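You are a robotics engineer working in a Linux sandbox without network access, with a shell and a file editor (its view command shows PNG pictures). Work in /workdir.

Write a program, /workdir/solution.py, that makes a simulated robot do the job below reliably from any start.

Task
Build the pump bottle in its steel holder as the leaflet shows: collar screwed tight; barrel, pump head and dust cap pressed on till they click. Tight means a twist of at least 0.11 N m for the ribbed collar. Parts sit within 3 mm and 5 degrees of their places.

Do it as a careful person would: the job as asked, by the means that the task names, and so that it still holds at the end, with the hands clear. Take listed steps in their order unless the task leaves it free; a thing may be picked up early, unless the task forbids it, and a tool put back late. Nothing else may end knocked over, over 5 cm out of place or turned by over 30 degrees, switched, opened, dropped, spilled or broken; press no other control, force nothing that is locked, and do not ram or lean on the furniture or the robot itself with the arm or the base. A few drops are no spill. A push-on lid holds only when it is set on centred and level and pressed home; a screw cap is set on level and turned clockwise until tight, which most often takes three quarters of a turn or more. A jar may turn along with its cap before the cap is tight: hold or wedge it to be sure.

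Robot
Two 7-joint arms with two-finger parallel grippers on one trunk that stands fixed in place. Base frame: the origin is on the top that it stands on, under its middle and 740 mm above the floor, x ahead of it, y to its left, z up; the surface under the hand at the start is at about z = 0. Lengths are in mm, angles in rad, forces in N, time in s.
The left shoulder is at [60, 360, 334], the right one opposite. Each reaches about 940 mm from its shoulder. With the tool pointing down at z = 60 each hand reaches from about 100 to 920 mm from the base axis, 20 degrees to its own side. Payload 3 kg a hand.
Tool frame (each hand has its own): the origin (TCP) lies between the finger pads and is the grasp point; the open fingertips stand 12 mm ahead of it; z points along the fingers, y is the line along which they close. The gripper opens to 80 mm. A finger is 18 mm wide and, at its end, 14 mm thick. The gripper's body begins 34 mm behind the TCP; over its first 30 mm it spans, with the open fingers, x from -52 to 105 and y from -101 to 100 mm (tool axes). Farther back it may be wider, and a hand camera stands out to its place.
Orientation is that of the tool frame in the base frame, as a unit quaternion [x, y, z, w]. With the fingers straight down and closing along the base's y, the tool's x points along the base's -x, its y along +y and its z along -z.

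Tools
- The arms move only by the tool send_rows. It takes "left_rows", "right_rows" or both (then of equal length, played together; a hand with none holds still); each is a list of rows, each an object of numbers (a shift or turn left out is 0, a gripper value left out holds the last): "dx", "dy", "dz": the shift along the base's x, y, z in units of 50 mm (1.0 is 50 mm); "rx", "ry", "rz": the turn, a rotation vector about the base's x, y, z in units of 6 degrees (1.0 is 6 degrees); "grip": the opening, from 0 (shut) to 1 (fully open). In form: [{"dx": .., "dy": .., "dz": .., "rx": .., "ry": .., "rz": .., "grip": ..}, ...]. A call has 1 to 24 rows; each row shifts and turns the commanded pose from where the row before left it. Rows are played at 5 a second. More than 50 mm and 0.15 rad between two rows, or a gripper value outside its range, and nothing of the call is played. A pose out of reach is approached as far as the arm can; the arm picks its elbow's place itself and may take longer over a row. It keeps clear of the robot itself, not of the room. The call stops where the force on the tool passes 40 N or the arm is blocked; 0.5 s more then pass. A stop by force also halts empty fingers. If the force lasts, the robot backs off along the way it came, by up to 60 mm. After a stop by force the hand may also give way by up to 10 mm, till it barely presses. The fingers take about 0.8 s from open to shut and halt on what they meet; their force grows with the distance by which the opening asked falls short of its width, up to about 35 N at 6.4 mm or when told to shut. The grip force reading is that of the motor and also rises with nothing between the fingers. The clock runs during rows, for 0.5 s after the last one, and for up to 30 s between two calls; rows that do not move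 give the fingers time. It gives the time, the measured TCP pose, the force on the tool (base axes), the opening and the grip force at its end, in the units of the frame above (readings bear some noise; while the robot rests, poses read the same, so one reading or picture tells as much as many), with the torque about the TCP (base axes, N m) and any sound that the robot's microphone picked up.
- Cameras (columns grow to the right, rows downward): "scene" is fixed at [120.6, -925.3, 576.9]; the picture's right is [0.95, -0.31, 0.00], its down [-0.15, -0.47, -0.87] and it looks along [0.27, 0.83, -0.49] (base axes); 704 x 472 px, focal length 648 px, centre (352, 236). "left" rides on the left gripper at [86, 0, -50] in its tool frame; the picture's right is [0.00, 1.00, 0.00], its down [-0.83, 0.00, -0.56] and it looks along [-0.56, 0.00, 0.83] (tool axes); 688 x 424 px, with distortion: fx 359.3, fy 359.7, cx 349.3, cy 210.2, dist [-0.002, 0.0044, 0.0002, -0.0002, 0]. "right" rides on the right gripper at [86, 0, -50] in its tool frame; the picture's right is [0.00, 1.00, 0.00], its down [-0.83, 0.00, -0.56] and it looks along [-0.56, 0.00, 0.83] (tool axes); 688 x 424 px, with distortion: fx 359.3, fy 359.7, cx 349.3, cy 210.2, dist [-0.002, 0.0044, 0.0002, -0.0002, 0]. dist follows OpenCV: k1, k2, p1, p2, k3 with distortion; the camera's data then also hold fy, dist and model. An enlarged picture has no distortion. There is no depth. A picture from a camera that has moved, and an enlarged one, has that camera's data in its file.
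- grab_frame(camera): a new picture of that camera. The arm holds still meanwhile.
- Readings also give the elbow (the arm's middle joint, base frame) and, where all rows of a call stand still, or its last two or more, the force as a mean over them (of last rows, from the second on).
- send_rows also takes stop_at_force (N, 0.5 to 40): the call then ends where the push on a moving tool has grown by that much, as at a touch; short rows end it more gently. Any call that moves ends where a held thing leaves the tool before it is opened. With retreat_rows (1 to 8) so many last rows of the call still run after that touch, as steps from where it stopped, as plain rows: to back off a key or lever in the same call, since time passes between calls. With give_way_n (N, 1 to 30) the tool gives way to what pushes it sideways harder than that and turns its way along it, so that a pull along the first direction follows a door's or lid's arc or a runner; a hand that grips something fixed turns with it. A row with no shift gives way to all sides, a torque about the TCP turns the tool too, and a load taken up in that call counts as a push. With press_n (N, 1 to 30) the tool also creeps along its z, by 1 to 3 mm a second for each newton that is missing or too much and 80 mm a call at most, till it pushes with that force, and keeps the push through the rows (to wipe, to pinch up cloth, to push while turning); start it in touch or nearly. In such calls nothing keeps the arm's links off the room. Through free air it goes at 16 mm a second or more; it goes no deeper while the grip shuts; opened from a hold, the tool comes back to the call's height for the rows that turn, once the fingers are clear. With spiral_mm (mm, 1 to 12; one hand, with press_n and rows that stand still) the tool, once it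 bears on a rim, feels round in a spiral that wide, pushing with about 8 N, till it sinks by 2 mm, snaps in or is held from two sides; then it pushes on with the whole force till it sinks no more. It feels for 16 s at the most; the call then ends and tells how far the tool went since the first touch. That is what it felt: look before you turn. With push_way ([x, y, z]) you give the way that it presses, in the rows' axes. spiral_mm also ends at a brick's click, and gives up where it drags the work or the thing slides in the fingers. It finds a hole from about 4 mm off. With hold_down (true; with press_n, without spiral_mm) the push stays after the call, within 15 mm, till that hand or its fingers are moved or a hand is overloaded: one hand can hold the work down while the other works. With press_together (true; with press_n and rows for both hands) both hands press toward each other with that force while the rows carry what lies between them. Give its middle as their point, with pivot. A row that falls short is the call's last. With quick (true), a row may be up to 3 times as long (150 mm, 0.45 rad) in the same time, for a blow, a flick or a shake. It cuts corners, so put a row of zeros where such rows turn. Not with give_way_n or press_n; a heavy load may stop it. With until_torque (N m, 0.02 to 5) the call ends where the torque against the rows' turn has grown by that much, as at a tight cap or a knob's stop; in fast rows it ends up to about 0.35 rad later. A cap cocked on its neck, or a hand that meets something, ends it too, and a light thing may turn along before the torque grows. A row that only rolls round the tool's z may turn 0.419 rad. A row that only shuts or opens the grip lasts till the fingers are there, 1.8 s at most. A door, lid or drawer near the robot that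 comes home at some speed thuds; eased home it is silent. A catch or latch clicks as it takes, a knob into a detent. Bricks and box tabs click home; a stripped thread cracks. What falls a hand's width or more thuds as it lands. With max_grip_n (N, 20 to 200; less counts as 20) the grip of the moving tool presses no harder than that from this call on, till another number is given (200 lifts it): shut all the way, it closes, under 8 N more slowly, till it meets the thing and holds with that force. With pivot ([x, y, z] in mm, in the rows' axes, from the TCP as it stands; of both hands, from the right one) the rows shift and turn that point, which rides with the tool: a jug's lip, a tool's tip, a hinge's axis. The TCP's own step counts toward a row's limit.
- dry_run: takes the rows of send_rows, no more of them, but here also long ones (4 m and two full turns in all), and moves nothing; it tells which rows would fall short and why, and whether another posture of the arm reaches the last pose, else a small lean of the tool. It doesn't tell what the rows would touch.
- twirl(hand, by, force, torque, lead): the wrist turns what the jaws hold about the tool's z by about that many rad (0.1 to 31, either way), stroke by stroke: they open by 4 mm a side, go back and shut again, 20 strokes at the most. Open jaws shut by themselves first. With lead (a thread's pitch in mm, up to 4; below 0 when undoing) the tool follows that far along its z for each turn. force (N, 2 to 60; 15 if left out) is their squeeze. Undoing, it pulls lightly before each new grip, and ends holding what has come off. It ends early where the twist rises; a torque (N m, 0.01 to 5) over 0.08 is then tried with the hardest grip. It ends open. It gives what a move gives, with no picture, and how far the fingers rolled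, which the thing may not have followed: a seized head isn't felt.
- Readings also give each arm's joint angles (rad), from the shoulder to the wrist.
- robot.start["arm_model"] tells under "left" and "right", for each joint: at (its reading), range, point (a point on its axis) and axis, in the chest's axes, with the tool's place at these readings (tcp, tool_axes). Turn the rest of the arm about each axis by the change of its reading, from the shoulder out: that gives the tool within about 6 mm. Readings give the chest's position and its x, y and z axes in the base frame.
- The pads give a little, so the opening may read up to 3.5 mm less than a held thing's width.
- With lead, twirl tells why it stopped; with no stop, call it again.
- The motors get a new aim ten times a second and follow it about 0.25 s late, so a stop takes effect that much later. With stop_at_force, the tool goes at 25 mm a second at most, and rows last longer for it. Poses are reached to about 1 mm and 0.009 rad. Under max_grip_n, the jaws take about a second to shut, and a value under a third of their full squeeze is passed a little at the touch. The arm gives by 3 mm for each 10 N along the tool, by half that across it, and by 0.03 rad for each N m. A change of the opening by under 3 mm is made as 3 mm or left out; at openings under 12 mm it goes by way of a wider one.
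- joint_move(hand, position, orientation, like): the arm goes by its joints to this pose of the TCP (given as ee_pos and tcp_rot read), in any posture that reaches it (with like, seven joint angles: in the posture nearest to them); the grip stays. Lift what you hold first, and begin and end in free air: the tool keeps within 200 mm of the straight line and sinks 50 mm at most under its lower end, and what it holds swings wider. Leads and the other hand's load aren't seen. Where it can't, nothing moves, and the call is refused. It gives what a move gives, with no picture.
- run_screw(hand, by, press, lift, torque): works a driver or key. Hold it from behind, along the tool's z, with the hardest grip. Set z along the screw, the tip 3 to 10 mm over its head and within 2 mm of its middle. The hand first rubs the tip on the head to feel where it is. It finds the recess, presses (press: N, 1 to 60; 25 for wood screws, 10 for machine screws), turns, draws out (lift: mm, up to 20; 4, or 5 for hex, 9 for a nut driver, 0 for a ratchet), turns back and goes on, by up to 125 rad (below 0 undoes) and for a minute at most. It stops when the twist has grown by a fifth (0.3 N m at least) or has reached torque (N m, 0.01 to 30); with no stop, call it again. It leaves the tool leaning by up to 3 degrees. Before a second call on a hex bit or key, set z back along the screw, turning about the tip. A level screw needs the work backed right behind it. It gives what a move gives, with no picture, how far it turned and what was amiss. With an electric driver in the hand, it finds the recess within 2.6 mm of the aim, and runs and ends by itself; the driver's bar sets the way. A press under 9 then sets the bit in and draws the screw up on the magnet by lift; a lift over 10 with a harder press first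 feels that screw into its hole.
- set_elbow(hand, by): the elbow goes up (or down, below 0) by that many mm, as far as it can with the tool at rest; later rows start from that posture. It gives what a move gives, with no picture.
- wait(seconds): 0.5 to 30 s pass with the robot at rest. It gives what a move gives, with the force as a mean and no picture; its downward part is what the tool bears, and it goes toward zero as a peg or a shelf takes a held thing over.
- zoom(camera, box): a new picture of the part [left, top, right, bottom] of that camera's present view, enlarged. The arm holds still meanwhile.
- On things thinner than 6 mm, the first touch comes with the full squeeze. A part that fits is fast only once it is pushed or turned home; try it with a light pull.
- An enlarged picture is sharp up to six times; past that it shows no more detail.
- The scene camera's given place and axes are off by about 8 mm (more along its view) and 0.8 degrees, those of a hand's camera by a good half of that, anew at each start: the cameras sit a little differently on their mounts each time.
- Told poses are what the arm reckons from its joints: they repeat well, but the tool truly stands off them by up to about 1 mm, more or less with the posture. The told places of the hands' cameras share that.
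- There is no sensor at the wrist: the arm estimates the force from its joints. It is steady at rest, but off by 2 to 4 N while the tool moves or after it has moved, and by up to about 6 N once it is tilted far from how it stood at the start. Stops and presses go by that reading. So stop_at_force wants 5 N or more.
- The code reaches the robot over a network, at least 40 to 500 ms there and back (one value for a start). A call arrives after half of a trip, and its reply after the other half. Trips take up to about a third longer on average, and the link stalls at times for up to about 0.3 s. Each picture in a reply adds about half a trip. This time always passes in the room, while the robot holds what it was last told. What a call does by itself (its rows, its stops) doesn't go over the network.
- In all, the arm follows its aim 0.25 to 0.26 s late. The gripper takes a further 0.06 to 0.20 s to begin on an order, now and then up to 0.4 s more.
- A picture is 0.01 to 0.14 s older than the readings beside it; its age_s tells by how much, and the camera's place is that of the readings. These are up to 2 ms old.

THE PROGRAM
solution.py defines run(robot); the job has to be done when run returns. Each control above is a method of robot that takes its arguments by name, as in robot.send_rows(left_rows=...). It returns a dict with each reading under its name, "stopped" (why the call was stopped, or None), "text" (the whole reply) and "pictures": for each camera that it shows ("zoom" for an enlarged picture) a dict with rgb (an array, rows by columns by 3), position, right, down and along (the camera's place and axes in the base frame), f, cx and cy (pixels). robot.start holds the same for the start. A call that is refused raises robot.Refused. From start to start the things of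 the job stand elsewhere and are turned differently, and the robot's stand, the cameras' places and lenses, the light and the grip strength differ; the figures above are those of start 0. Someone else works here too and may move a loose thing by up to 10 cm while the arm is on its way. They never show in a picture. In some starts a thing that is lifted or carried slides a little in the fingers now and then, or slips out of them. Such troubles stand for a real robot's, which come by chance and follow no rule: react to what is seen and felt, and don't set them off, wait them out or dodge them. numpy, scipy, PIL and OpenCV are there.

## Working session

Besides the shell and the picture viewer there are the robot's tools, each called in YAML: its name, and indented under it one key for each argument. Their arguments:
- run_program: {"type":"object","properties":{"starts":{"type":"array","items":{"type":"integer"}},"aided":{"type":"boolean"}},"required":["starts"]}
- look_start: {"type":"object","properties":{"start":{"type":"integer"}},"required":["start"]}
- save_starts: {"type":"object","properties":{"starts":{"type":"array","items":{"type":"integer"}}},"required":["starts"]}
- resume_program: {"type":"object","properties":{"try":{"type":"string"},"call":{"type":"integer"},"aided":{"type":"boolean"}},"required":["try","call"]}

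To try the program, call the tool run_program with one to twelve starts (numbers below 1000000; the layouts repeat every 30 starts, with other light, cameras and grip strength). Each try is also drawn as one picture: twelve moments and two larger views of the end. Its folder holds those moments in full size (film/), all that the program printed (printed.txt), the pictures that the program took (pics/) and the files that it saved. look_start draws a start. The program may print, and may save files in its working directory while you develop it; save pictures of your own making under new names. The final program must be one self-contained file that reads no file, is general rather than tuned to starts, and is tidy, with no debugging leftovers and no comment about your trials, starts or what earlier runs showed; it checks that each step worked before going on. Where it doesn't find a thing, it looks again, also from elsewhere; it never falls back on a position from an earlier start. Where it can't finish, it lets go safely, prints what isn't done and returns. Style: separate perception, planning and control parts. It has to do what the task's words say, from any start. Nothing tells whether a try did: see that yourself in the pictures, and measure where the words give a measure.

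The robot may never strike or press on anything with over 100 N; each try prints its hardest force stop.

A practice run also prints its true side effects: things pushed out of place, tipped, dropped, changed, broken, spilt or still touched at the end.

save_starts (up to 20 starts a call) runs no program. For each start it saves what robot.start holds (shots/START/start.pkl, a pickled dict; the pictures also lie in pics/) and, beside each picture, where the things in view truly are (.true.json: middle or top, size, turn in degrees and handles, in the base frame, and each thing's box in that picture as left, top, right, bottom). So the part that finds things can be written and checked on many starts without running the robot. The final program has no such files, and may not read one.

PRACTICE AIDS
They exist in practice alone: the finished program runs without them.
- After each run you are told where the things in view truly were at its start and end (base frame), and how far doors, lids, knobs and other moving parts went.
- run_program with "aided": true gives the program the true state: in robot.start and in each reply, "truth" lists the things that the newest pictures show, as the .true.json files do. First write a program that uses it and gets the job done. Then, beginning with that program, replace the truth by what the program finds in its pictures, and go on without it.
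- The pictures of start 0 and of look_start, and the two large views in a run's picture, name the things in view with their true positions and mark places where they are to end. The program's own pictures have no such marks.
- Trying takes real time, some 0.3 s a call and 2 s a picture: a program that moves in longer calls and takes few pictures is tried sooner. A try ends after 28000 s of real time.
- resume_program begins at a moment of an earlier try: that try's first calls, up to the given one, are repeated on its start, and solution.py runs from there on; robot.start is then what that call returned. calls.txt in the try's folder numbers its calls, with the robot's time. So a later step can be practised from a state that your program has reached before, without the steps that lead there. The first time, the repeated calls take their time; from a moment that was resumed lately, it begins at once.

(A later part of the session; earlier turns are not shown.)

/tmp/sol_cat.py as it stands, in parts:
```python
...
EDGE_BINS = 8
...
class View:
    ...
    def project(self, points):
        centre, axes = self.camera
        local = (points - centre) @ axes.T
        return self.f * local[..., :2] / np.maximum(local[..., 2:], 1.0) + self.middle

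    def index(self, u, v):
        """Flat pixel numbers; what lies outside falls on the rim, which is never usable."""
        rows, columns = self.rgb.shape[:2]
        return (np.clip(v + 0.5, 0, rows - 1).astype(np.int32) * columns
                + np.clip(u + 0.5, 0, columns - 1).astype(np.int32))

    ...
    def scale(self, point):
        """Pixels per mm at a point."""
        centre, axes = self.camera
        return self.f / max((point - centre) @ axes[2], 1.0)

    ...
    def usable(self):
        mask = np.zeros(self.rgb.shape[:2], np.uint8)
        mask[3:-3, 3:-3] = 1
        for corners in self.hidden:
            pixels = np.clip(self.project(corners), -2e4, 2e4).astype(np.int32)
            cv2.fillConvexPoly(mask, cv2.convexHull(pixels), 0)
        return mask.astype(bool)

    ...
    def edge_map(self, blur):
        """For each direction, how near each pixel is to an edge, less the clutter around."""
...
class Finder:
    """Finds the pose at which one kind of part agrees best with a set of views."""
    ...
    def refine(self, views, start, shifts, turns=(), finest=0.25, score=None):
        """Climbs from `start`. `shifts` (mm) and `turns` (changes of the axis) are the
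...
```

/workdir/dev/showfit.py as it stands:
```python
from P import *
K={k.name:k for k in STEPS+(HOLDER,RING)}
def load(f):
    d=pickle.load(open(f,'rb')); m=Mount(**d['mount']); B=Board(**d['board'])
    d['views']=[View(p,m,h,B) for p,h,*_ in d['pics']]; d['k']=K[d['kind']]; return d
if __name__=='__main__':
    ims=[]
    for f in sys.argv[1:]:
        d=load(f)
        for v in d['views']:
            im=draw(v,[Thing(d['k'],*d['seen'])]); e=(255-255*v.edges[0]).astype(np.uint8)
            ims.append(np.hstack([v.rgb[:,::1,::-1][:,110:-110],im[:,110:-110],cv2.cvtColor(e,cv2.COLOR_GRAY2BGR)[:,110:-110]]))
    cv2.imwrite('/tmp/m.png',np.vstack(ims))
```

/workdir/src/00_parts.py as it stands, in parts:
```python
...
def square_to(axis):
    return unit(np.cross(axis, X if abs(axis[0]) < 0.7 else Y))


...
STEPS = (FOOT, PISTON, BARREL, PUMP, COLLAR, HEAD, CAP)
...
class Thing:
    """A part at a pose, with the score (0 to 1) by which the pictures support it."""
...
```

run_program:
  starts: [22]
  aided: true

```text
start 22: the program ran to its end; ended at 702 s after 507 calls; force stops 0; side effects: none; picture: runs/028_start22/film.png
truly, at the start (base frame, mm): steel bottle holder middle [247.0, -120.0, 18.0], turned -90.0 degrees; bottle foot middle [227.0, 64.0, 24.0], turned 114.0 degrees; piston middle [162.0, -91.0, 16.0], turned 65.0 degrees; pump middle [279.0, -45.0, 32.0], turned -55.0 degrees; frosted barrel middle [337.0, 30.0, 54.0], turned -90.0 degrees; ribbed collar middle [214.0, -208.0, 21.0], turned 121.0 degrees; pump head middle [337.0, -33.0, 22.0], turned 131.0 degrees; dust cap middle [270.0, -318.0, 27.0], turned -117.0 degrees; pump bottle leaflet middle [529.0, -120.0, 133.0], turned -90.0 degrees; pump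 kit board middle [287.0, -120.0, 12.0], turned -90.0 degrees
truly, at the end (base frame, mm): steel bottle holder middle [247.0, -121.0, 18.0], turned -90.0 degrees; bottle foot middle [247.0, -121.0, 34.0], turned 80.0 degrees; piston middle [247.0, -121.0, 50.0], turned 31.0 degrees; pump middle [247.0, -122.0, 130.0], turned -88.0 degrees; frosted barrel middle [247.0, -121.0, 82.0], turned -125.0 degrees; ribbed collar middle [247.0, -121.0, 127.0], turned -93.0 degrees; pump head middle [249.0, -121.0, 149.0], turned 130.0 degrees; dust cap middle [247.0, -121.0, 151.0], turned -118.0 degrees
ar [ 247.93 -120.17  114.8 ] d [ 0.7  1.  -1.7] l0.0 s0.26 x0.59 err [-0.07 -0.17 -0.2 ]
    366 twist [0.1  0.14] [-2.6 -1.8  0.2] [4.4 0.1 3.6]
    367 twist [0.12 0.17] [-2.6 -3.  -0.8] [5.  0.2 3.8]
    368 twist [0.06 0.19] [-2.9 -3.1 -1.7] [ 4.6 -0.2  3.7]
    369 twist [0.06 0.2 ] [-1.9 -3.4  0.9] [ 4.4 -0.3  3.8]
    370 twist [0.04 0.2 ] [-1.3 -1.4  1. ] [ 4.5 -0.2  3.9]
    371 twist [0.11 0.19] [-2.3 -1.3  1.4] [4.7 0.  4. ]
    372 twist [0.28 0.4 ] [-3.6 -1.7  0.7] [ 4.9 -1.5  3.3]
    373 twist [0.37 0.48] [-3.8 -2.2  0.1] [ 4.4 -0.7  1.9]
   #31 385 examine collar [ 247.67 -120.49  114.46] d [ 0.43  0.67 -2.04] l0.0 s0.25 x0.67 err [ 0.67 -0.49 -0.54]
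The collar is in place.
-- head call 385 clock 547.0 real 1082
   #32 391 examine head [336.77 -34.08   9.  ] d [ 0.25 -0.48 -0.92] l0.0 s0.49 x0.96 err [-0.23 -1.08  0.  ]
   #33 395 still head [336.63 -34.13   9.  ] d [-0.14 -0.06  0.  ] l0.0 s0.54 x0.00 err [-0.37 -1.13  0.  ]
   #34 404 still collar [ 247.78 -120.52  114.46] d [ 0.12 -0.02  0.  ] l0.0 s0.32 x0.00 err [ 0.78 -0.52 -0.54]
   #35 405 load head [ 248.36 -120.8   205.95] d [ 0.04  0.37 -0.05] l1.2 s0.56 x0.45 err [-0.39 -0.73  0.95]
    412 gap -0.5005647528697637 [ 0.15 -1.28 -0.5 ]
    425 press gap 4.300000000000011
    426 press 14 [-0.07 -2.71 -3.3 ] [-0.5  0.8 14.8] None
    427 press 20 [ 0.63 -3.11 -6.5 ] [-1.3  0.4 21.3] snap
   #36 435 examine head [ 247.46 -121.73  136.41] d [-0.2  -1.23 -2.43] l0.0 s0.48 x1.00 err [-0.54 -0.73  0.41]
The head is in place.
-- cap call 435 clock 608.6 real 1203
   #37 441 examine cap [ 271.66 -317.55    9.  ] d [2.22 0.95 0.68] l0.0 s0.14 x0.95 err [1.66 0.45 0.  ]
   #38 447 examine cap [ 271.64 -317.84    9.  ] d [  0.93   0.51 -35.16] l0.0 s0.16 x0.92 err [1.64 0.16 0.  ]
   #39 451 still cap [ 270.65 -318.99    9.  ] d [-0.99 -1.15  0.  ] l0.0 s0.23 x0.00 err [ 0.65 -0.99  0.  ]
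   #40 460 still head [ 247.25 -121.53  136.41] d [-0.21  0.19  0.  ] l0.0 s0.47 x0.00 err [-0.75 -0.53  0.41]
   #41 461 load cap [ 248.33 -121.61  215.88] d [ 0.23 -0.16  1.28] l2.6 s0.30 x0.23 err [ 0.42 -0.43  0.86]
    479 gap 1.317629282384246 [ 0.04 -0.36  1.32]
    492 press gap 1.3000000000000114
    493 press 14 [ 0.14 -0.57 -0.7 ] [-1.7  1.1 14.8] None
    494 press 20 [-0.06 -0.77 -1.8 ] [-1.2  1.  19.8] snap
   #42 502 examine cap [ 247.76 -121.    131.36] d [ 0.3   0.73 -1.97] l0.0 s0.32 x0.00 err [ 0.76 -0.   -1.64]
The cap is in place.
The bottle is built.
end call 507 clock 701.9 real 1346
```

```bash
cd /workdir/runs/028_start22 && sed -n 1,60p printed.txt | cut -c1-170 | grep -v "still\|in place"; sed -n 345,367p log.txt | cut -c1-200; sed -n 374,380p log.txt | cut -c1-200; awk '{print $3}' log.txt | sort | uniq -c
```

```text
   survey [ 2.46  0.33 -1.82] [-0.83 -0.49  0.13] [0.03 0.01] hol [ 247 -120   18] l0 s0.45 foo [227  64  23] l1 s0.41 pis [163 -91  16] l4 s0.44 col [ 215 -208   21] l2 
-- foot call 40 clock 57.0 real 67
   #0 46 examine foot [227.62  63.98   9.  ] d [ 0.56 -0.66  0.55] l0.0 s0.42 x1.00 err [ 0.62 -0.02 -0.5 ]
   #3 60 load foot [ 247.15 -119.6    78.92] d [ 0.56  0.66 -0.18] l0.8 s0.40 x0.17 err [ 1.33  0.49 -0.58]
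    66 gap 7.504829490656562e-05 [0.95 0.32 0.  ]
   #4 74 examine foot [ 248.39 -119.67   18.49] d [ 0.96  0.21 -0.51] l0.0 s0.39 x1.00 err [ 0.39  0.33 -1.01]
-- piston call 74 clock 99.8 real 125
   #5 80 examine piston [162.22 -90.83   9.  ] d [ 0.08  0.24 -0.25] l0.0 s0.34 x1.00 err [0.22 0.17 0.25]
   #8 94 load piston [ 248.66 -119.54  101.06] d [ 0.05 -0.06  0.46] l0.9 s0.49 x0.39 err [ 0.57 -0.6   0.31]
    113 gap -0.00021745582105126005 [-0.08 -0.21 -0.  ]
   #9 121 examine piston [ 248.31 -119.53   43.83] d [-0.08  0.14  0.83] l0.0 s0.34 x1.00 err [0.31 0.47 1.08]
-- barrel call 121 clock 152.5 real 204
   #10 127 examine barrel [337.38  30.14   9.  ] d [ 0.04 -0.58  0.01] l0.0 s0.16 x0.42 err [0.38 0.14 0.  ]
   #13 142 load barrel [ 247.77 -119.9   113.61] d [-0.47  0.21  1.41] l0.2 s0.16 x0.13 err [-0.13  0.19  1.61]
    148 gap 0.9153620650064767 [-0.19 -0.21  0.92]
    157 press gap 4.099999999999994
    158 press 14 [ 0.79 -1.37 -1.8 ] [-3.5  2.2 13.4] None
    159 press 20 [ 0.69 -1.97 -4.8 ] [-4.3  3.8 20.7] snap
   #14 167 examine barrel [ 247.88 -120.61   37.93] d [-0.43 -1.08 -0.57] l0.0 s0.22 x0.76 err [-0.12  0.39  0.93]
-- pump call 167 clock 209.5 real 312
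   #15 173 examine pump [279.41 -44.89   9.  ] d [-0.03 -0.31  0.81] l0.0 s0.30 x1.00 err [0.41 0.11 0.  ]
   #17 191 examine pump [279.42 -44.88   9.  ] d [0.01 0.02 0.  ] l0.0 s0.32 x1.00 err [0.42 0.12 0.  ]
   #19 209 examine pump [279.68 -44.77   9.  ] d [0.26 0.1  0.  ] l0.0 s0.32 x1.00 err [0.68 0.23 0.  ]
   #21 226 examine pump [280.31 -44.71   9.  ] d [0.64 0.06 0.  ] l0.0 s0.31 x0.99 err [0.31 0.29 0.  ]
   #24 242 load pump [ 247.43 -120.66  182.35] d [-0.21 -0.13  1.25] l4.2 s0.37 x0.30 err [0.91 0.18 1.28]
    252 gap 1.4435464660524815 [ 0.35 -1.05  1.44]
   #25 260 examine pump [ 247.24 -121.17  106.75] d [-0.65 -0.56 -0.25] l0.0 s0.27 x1.00 err [ 0.24 -0.17 -0.25]
-- collar call 260 clock 321.1 real 450
   #26 268 examine collar [ 214.56 -208.3     9.  ] d [-1.   -0.84 -0.5 ] l0.0 s0.26 x0.53 err [ 0.56 -0.3   0.  ]
   #29 285 load collar [ 247.58 -120.48  207.01] d [0.03 0.94 1.31] l3.5 s0.31 x0.23 err [ 0.74 -0.2   0.98]
    295 gap 5.674943439439559 [ 0.36 -0.2   5.67]
    297 gap after spiral 0.17528632907618658 [-0.23 -1.08  0.18]
    313 stroke 270.0 [ 247.6 -122.7  134.9] [-0.9  3.  16.5]
    324 stroke 270.0 [ 247.3 -122.3  132.6] [-0.5  0.1 15. ]
    334 stroke 20.0 [ 247.7 -122.4  133.8] [-0.8  0.4 14.7]
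   #30 343 examine collar [ 247.93 -120.17  114.8 ] d [ 0.7  1.  -1.7] l0.0 s0.26 x0.59 err [-0.07 -0.17 -0.2 ]
    366 twist [0.1  0.14] [-2.6 -1.8  0.2] [4.4 0.1 3.6]
    367 twist [0.12 0.17] [-2.6 -3.  -0.8] [5.  0.2 3.8]
    368 twist [0.06 0.19] [-2.9 -3.1 -1.7] [ 4.6 -0.2  3.7]
    369 twist [0.06 0.2 ] [-1.9 -3.4  0.9] [ 4.4 -0.3  3.8]
    370 twist [0.04 0.2 ] [-1.3 -1.4  1. ] [ 4.5 -0.2  3.9]
    371 twist [0.11 0.19] [-2.3 -1.3  1.4] [4.7 0.  4. ]
    372 twist [0.28 0.4 ] [-3.6 -1.7  0.7] [ 4.9 -1.5  3.3]
345 470.4 dry_run left 3  [ 224.2 -149.9  217. ] 51.6 -14.3 0.1 [-0.4, 0.4, 0.0] 54.1  ['left hand would fall short:row 1, 2, 3 (row 1: the arm would meet the other arm; short by 38.0 mm and 0.0 rad; 
346 470.4 dry_run left 3  [ 224.2 -149.9  217. ] 51.6 -14.3 0.1 [-0.4, 0.4, 0.0] 54.1  
347 476.9 send_rows left 5  [ 305.  -149.7  340. ] 51.6 -0.3 0.4 [-1.0, 0.0, -1.7] 54.1  
348 481.5 joint_move left 0  [429.7 379.7 419.9] 10.1 0.2 -0.2 [-0.3, 1.0, 0.3] 54.1  
349 483.4 send_rows right 1  [ 400.1 -749.9  400.2] -44.9 0.2 0.2 [0.7, 0.8, 1.5] 63.9  
350 487.2 joint_move right 0  [ 259.  -131.5  400.6] 135.2 -70.0 -0.1 [3.0, -4.1, 0.2] 63.9  
351 487.2 dry_run right 6  [ 259.  -131.5  400.6] 135.2 -70.0 -0.1 [3.0, -4.1, 0.2] 63.9  
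352 490.9 send_rows right 14  [ 258.9 -132.1  204.4] 134.7 -70.2 0.0 [3.1, -2.3, 1.9] 63.9  
353 494.9 send_rows right 17 {'stop_at_force': 9.0} [ 259.2 -131.7  118.5] 134.7 -70.2 0.0 [3.3, -1.1, 3.5] 63.9  
354 496.8 send_rows right 6 {'stop_at_force': 9.0} [ 252.  -125.2   95.5] 134.7 -70.2 0.0 [1.9, -1.8, 3.0] 63.9  
355 498.6 send_rows right 1  [ 251.9 -125.3   95.5] 134.7 -70.2 0.0 [1.8, -1.7, 3.4] 38.8  
356 499.5 send_rows left 1  [429.9 379.5 419.8] 10.1 -0.2 -0.0 [-0.6, 0.9, -0.5] 54.1  
357 502.6 joint_move left 0  [ 247.9 -120.7  335.1] -33.0 0.2 0.3 [-1.3, -0.3, -0.8] 54.1  
358 502.6 dry_run left 4  [ 247.9 -120.7  335.1] -33.0 0.2 0.3 [-1.3, -0.3, -0.8] 54.1  
359 504.8 send_rows left 7  [ 248.  -119.4  244.5] -33.0 -0.1 -0.4 [-0.7, 0.7, -0.5] 54.1  
360 508.9 send_rows left 17 {'stop_at_force': 9.0} [ 247.6 -119.7  159.6] -33.0 -0.1 -0.3 [-1.2, 0.0, -0.6] 54.1  
361 510.6 send_rows left 5 {'stop_at_force': 9.0} [ 248.3 -119.6  134.2] -33.0 -0.1 -0.3 [-1.7, -0.7, -0.5] 54.1  
362 512.3 send_rows left 1  [ 248.1 -120.2  134.3] -33.0 -0.1 -0.4 [-3.4, -1.9, 0.5] 39.4  
363 513.2 send_rows left 1  [ 248.1 -120.2  134.3] -33.0 -0.2 -0.5 [-3.2, -1.8, 0.6] 39.4  
364 514.1 send_rows left 1  [ 248.1 -120.2  134.3] -33.0 -0.2 -0.5 [-3.3, -1.9, 0.6] 39.4  
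365 515.0 send_rows left 1  [ 248.1 -120.2  134.3] -33.0 -0.2 -0.5 [-3.4, -2.1, 0.4] 39.4  
366 515.8 send_rows left 1  [ 248.3 -120.3  134.3] -34.7 -0.0 -0.5 [-2.6, -1.8, 0.2] 39.4  
367 516.8 send_rows left 1  [ 248.2 -120.5  134.3] -36.7 -0.1 -0.4 [-2.6, -3.0, -0.8] 39.4  
374 523.2 send_rows left 1  [ 248.1 -119.8  134.2] -48.8 -0.1 -0.5 [-2.6, 0.2, -1.1] 54.4  
375 526.7 send_rows left 14  [ 247.6 -120.5  335.5] -33.2 -0.3 0.1 [-3.0, -0.3, -0.1] 54.4  
376 529.6 joint_move left 0  [429.8 379.8 420.1] 10.1 -0.1 0.1 [-1.2, -0.2, -0.9] 54.4  
377 530.9 send_rows right 1  [ 252.  -125.3   95.5] 134.7 -70.1 0.0 [2.2, -2.1, 1.8] 63.6  
378 536.0 send_rows right 22  [ 259.4 -131.9  399.6] 135.3 -70.1 0.1 [1.8, -3.0, -0.1] 63.6  
379 539.8 joint_move right 0  [ 400.1 -750.5  399.6] -44.9 -0.1 0.1 [1.3, 1.6, -0.9] 63.6  
380 539.8 dry_run left 5  [429.8 379.7 420.1] 10.1 -0.1 0.2 [-1.4, 0.1, -0.8] 54.4  
     80 dry_run
      6 grab_frame
      8 joint_move
    347 send_rows
     66 zoom
```

View /workdir/runs/028_start22/film.png

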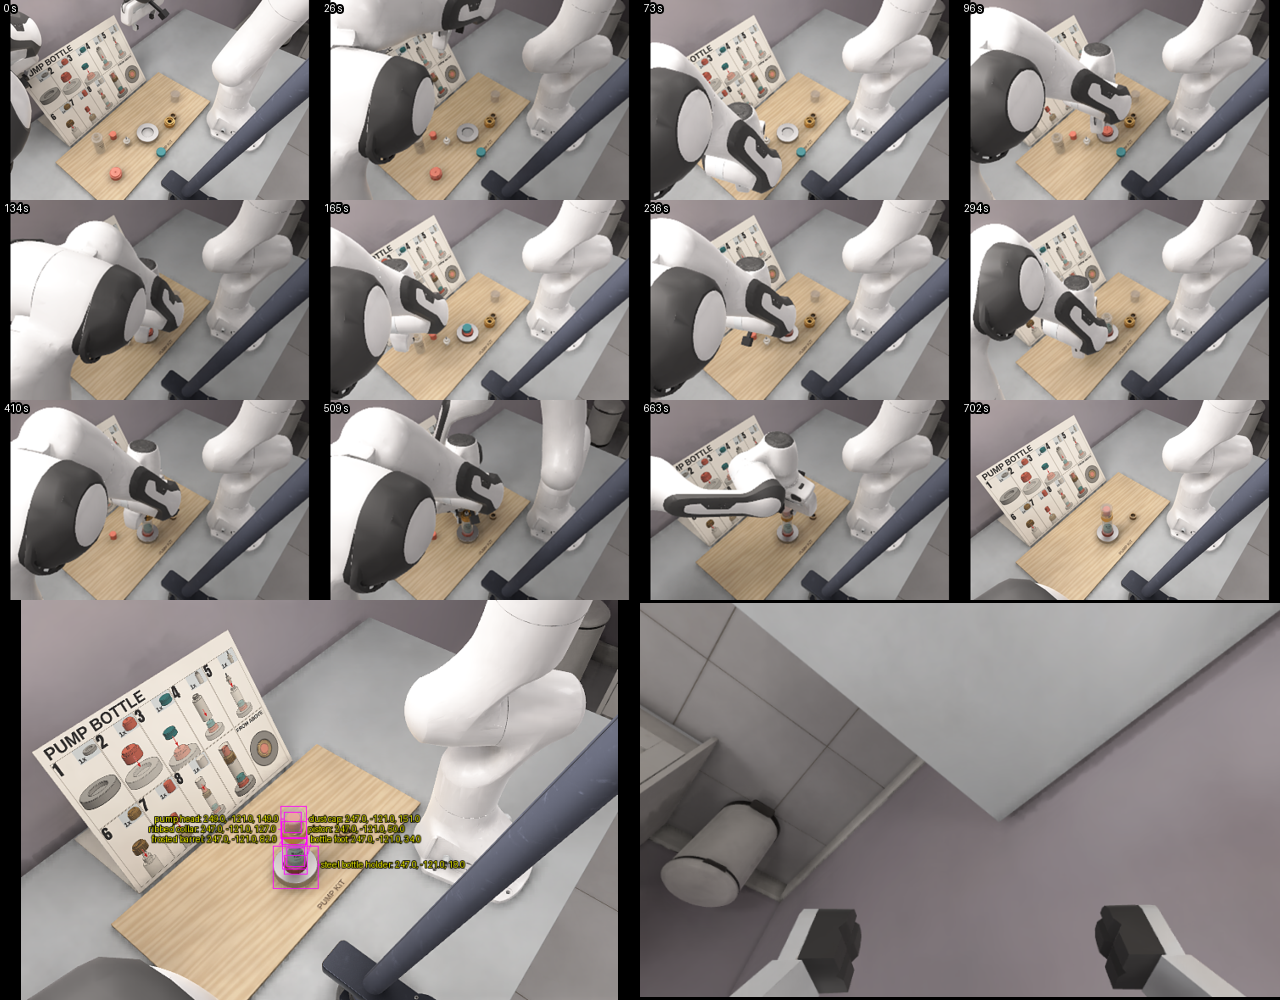

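```bash
cd /workdir/runs/028_start22 && sed -n 178,186p log.txt | cut -c1-150; sed -n 228,236p log.txt | cut -c1-150; cd ../../dev; python showfit.py ../runs/028_start22/fit038.pkl ../runs/028_start22/fit029.pkl
```

```text
178 224.3 zoom left 0  [278.6 -44.4  90.7] -69.1 0.2 0.3 [-1.4, 0.4, 1.4] 38.1  
179 225.8 send_rows left 1  [279.7 -46.2  87.2] -69.1 0.1 0.3 [-1.4, 1.2, 1.5] 38.1  
180 226.9 send_rows left 2  [279.8 -44.6  83.1] -69.1 0.1 0.3 [-0.9, -0.5, 1.5] 38.1  
181 227.9 send_rows left 2  [279.5 -44.4  79.4] -69.1 0.1 0.3 [-0.2, 0.7, 0.7] 38.1  
182 230.4 send_rows left 9 {'stop_at_force': 8.0} [279.  -44.7  46.5] -69.1 0.1 0.3 [-0.8, -0.4, 0.1] 38.1  
183 231.7 send_rows left 1  [279.  -44.6  46.5] -69.1 0.1 0.3 [-0.8, -0.4, 0.2] 12.9  
184 233.0 send_rows left 1  [279.  -44.5  45.3] -69.1 0.1 0.3 [-0.4, -0.6, -0.2] 38.1  
185 234.2 send_rows left 3  [278.9 -44.2 106.4] -69.1 0.1 0.3 [-0.6, 0.3, -1.3] 38.1  
186 234.2 dry_run left 3  [278.9 -44.2 106.4] -69.1 0.1 0.3 [-0.6, 0.3, -1.3] 38.1  
228 284.2 dry_run left 4  [291.6 -41.1 126.6] -159.1 0.1 0.0 [-1.6, -1.5, 0.0] 38.1  
229 285.7 send_rows left 3  [280.7 -44.6  91. ] -149.1 0.1 0.0 [-2.3, 1.5, 1.6] 38.1  
230 285.7 zoom left 0  [280.7 -44.6  91. ] -149.1 0.1 0.0 [-2.3, 1.5, 1.6] 38.1  
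231 287.2 send_rows left 1  [279.4 -44.9  87.1] -148.8 0.0 -0.1 [-1.5, 0.0, 0.2] 38.1  
232 288.2 send_rows left 2  [280.7 -44.2  83.6] -148.8 0.0 -0.1 [-2.0, 0.4, -1.0] 38.1  
233 289.3 send_rows left 2  [280.9 -45.6  78.4] -148.8 0.0 -0.1 [-1.5, 0.4, -0.3] 38.1  
234 290.4 send_rows left 2  [280.1 -44.4  75.1] -148.8 0.0 -0.1 [-0.7, -1.2, -1.0] 38.1  
235 292.7 send_rows left 8 {'stop_at_force': 8.0} [280.  -44.8  46.8] -148.8 0.0 -0.1 [-0.8, -0.6, -0.8] 38.1  
236 293.9 send_rows left 1  [280.  -44.7  46.9] -148.8 0.1 0.0 [-0.7, -0.7, -0.8] 12.6  
```

View /tmp/m.png

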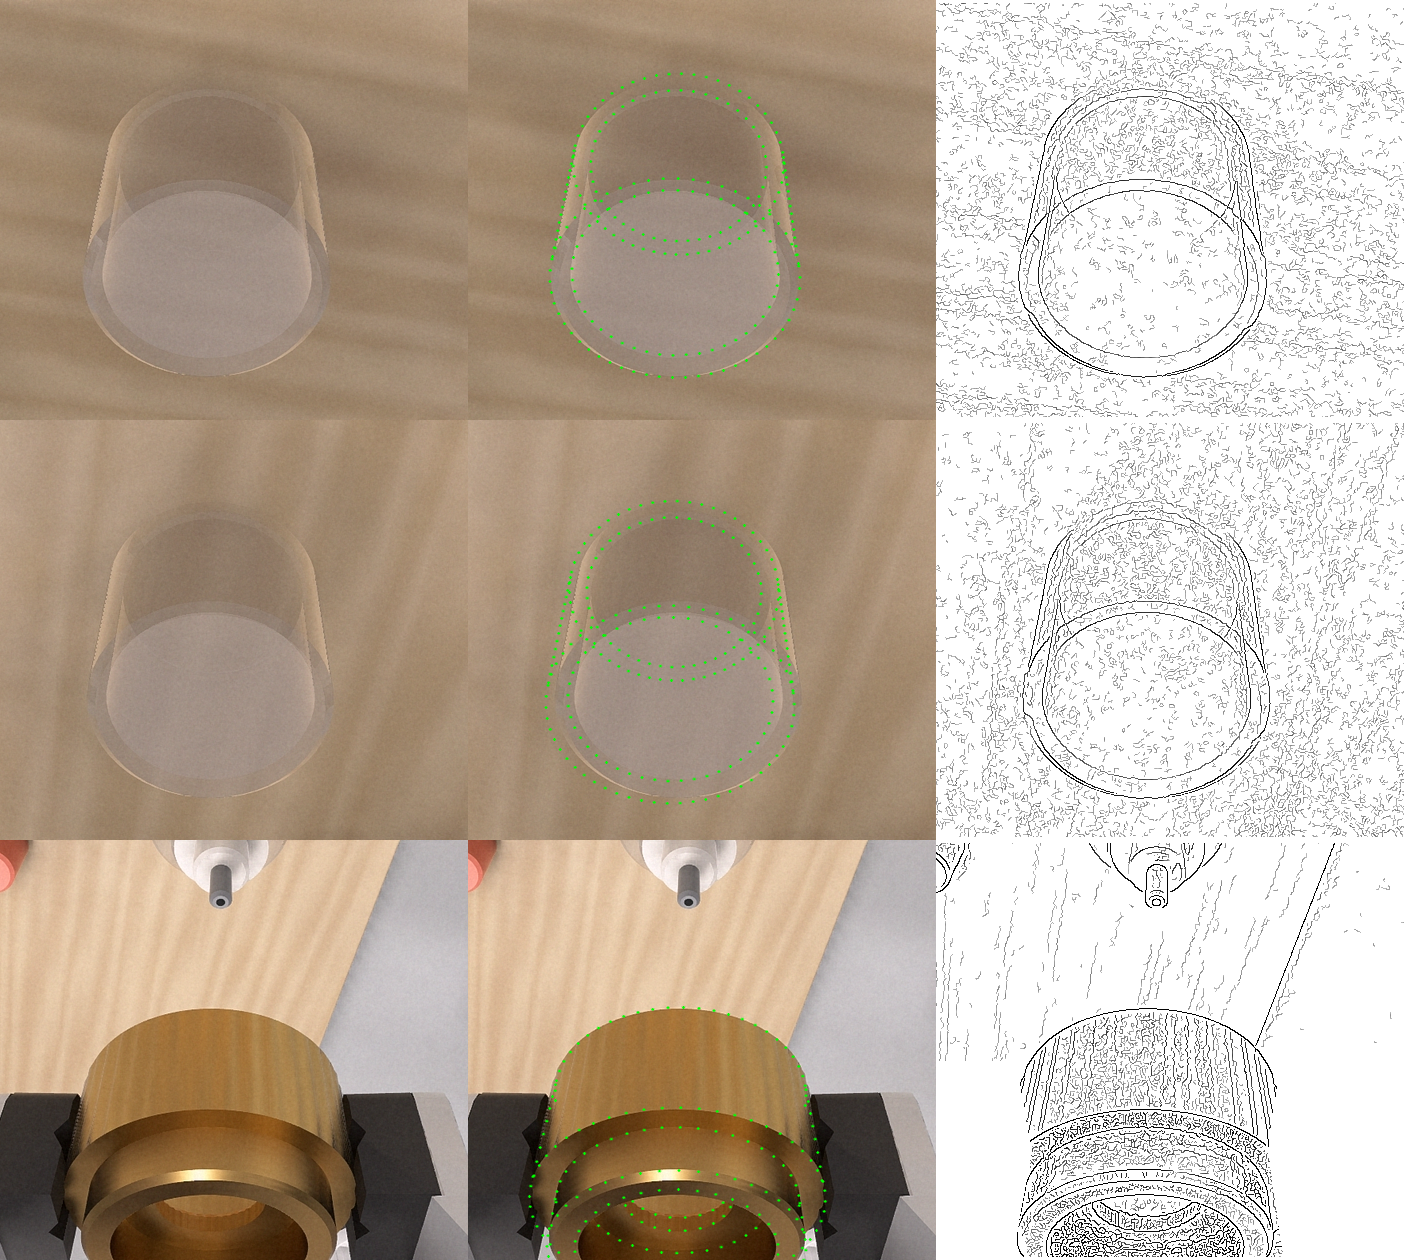

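```bash
cd /workdir/dev && cat > rims.py <<'EOF'
from showfit import *
def rim_map(views,t,rs,hs):
    a=np.linspace(0,2*np.pi,72,endpoint=False); e1=square_to(t.axis); e2=np.cross(t.axis,e1)
    ring=np.cos(a)[:,None]*e1+np.sin(a)[:,None]*e2; tan=-np.sin(a)[:,None]*e1+np.cos(a)[:,None]*e2
    P=t.base+hs[:,None,None,None]*t.axis+rs[None,:,None,None]*ring
    out=0
    for v in views:
        p=v.project(P); q=v.project(P+0.1*tan)-p
        bins=np.round(np.arctan2(q[...,1],q[...,0])*EDGE_BINS/np.pi).astype(int)%EDGE_BINS
        at=v.index(p[...,0],p[...,1]); out=out+(v.edge_map(0.2*v.scale(t.base))[at*EDGE_BINS+bins]*v.usable.ravel()[at]).mean(-1)
    return out/len(views)
ims=[]
for k in STEPS:
    rs=np.arange(1.5,k.radius+3,.1); hs=np.arange(-4,k.height+4,.1); tot=0;n=0; F=Finder(k)
    for f in sorted(sum((glob.glob(f'/workdir/runs/{r}*/fit*.pkl') for r in sys.argv[1:]),[])):
        d=pickle.load(open(f,'rb'))
        if d['kind']!=k.name or d['tag']!='examine' or abs(d['seen'][0][2]-9)>.01 or d['seen'][2]<.11: continue
        d=load(f); t=Thing(k,*d['seen']); 
        # axis from the free fit
        t2=F.refine(d['views'],t,1.5*np.eye(3)); t=Thing(k,np.r_[t2.base[:2],9]); print(k.name,'free z %.2f s %.2f'%(t2.base[2]-9,t2.score),end=' | ')
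        tot=tot+rim_map(d['views'],t,rs,hs); n+=1
    if not n: continue
    m=tot/n; mx=cv2.dilate(m.astype(np.float32),np.ones((15,15))); pk=np.argwhere((m.astype(np.float32)>=mx)&(m>.11))
    print('\n  ',k.name,sorted([(round(float(rs[j]),1),round(float(hs[i]),1),round(float(m[i,j]),2)) for i,j in pk],key=lambda x:-x[2])[:12])
    im=cv2.applyColorMap(np.clip(m*600,0,255).astype(np.uint8),cv2.COLORMAP_INFERNO)
    pts=np.array([[(r-1.5)*10,(h+4)*10] for r,h in k.profile]).astype(np.int32); cv2.polylines(im,[pts],True,(0,255,0),1)
    ims.append(np.vstack([np.zeros((980-len(im),)+im.shape[1:],np.uint8),im[::-1]]))
cv2.imwrite('/tmp/m.png',np.hstack(ims))
EOF
python rims.py 028 026
```

```text
foot free z -0.18 s 0.46 | foot free z -0.29 s 0.43 | 
   foot [(20.1, 18.2, 0.54), (15.2, 24.4, 0.49), (16.4, 23.1, 0.48), (1.5, 29.4, 0.45), (2.5, 28.0, 0.41), (2.4, 24.1, 0.38), (20.1, 1.0, 0.3), (16.5, 18.2, 0.27), (18.0, 21.2, 0.26), (19.1, 19.8, 0.24), (3.6, 26.0, 0.18), (18.2, 14.6, 0.13)]
piston free z 0.61 s 0.35 | piston free z 0.34 s 0.34 | 
   piston [(16.1, 13.3, 0.43), (14.7, 15.1, 0.41), (16.0, 0.8, 0.23), (15.6, 4.9, 0.2), (16.0, 3.1, 0.19), (16.4, 4.0, 0.19), (18.4, 10.2, 0.19), (16.9, 15.0, 0.16), (18.2, 7.4, 0.14), (13.1, 8.0, 0.13), (17.5, 8.5, 0.13), (13.3, -1.9, 0.12)]
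barrel free z 1.18 s 0.21 | barrel free z 1.32 s 0.21 | 
   barrel [(20.0, 77.2, 0.46), (8.6, 89.0, 0.31), (12.6, 89.7, 0.31), (16.7, 74.2, 0.3), (8.6, 74.2, 0.28), (12.6, 78.2, 0.27), (20.1, 0.3, 0.19), (16.8, 1.4, 0.19), (7.4, 75.6, 0.18), (12.0, 81.5, 0.18), (10.3, 83.4, 0.18), (12.7, 85.5, 0.18)]
pump free z -0.31 s 0.31 | pump free z -0.04 s 0.33 | pump free z -0.05 s 0.32 | pump free z -0.23 s 0.31 | 
   pump [(2.6, 45.2, 0.5), (12.2, 22.7, 0.46), (7.0, 33.2, 0.45), (1.8, 46.3, 0.38), (2.5, 34.0, 0.34), (7.9, 2.9, 0.25), (7.1, 22.9, 0.22), (6.2, 34.6, 0.22), (12.2, 20.1, 0.18), (2.6, 38.6, 0.15), (6.7, 13.2, 0.13), (3.8, 17.4, 0.13)]
collar free z -0.82 s 0.31 | 
   collar [(7.6, 17.3, 0.53), (16.7, 22.9, 0.52), (15.9, 23.8, 0.52), (12.8, 23.8, 0.46), (20.1, 17.3, 0.4), (20.2, 0.7, 0.26), (14.5, 21.5, 0.23), (16.5, 16.8, 0.22), (15.4, 20.6, 0.22), (11.9, 2.5, 0.21), (18.4, 20.7, 0.21), (4.7, 12.8, 0.2)]
head free z -0.12 s 0.50 | 
   head [(12.1, 24.2, 0.52), (10.6, 26.0, 0.41), (12.1, 0.4, 0.3), (9.9, -4.0, 0.15), (13.5, 3.2, 0.15), (14.4, 4.8, 0.14), (14.8, 20.6, 0.13), (2.3, 2.0, 0.12), (1.5, 3.0, 0.12), (3.0, 1.0, 0.11), (1.5, 7.6, 0.11)]
cap free z -1.59 s 0.32 | cap free z -1.63 s 0.31 | 
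   cap [(20.1, 34.4, 0.47), (17.1, 32.8, 0.44), (18.6, 35.8, 0.35), (17.1, 0.9, 0.24), (18.3, 31.3, 0.19), (17.8, -0.9, 0.17), (20.0, -0.4, 0.16), (17.2, 29.5, 0.12), (18.9, 1.8, 0.11), (20.0, 6.8, 0.11), (20.2, 29.1, 0.11)]
```

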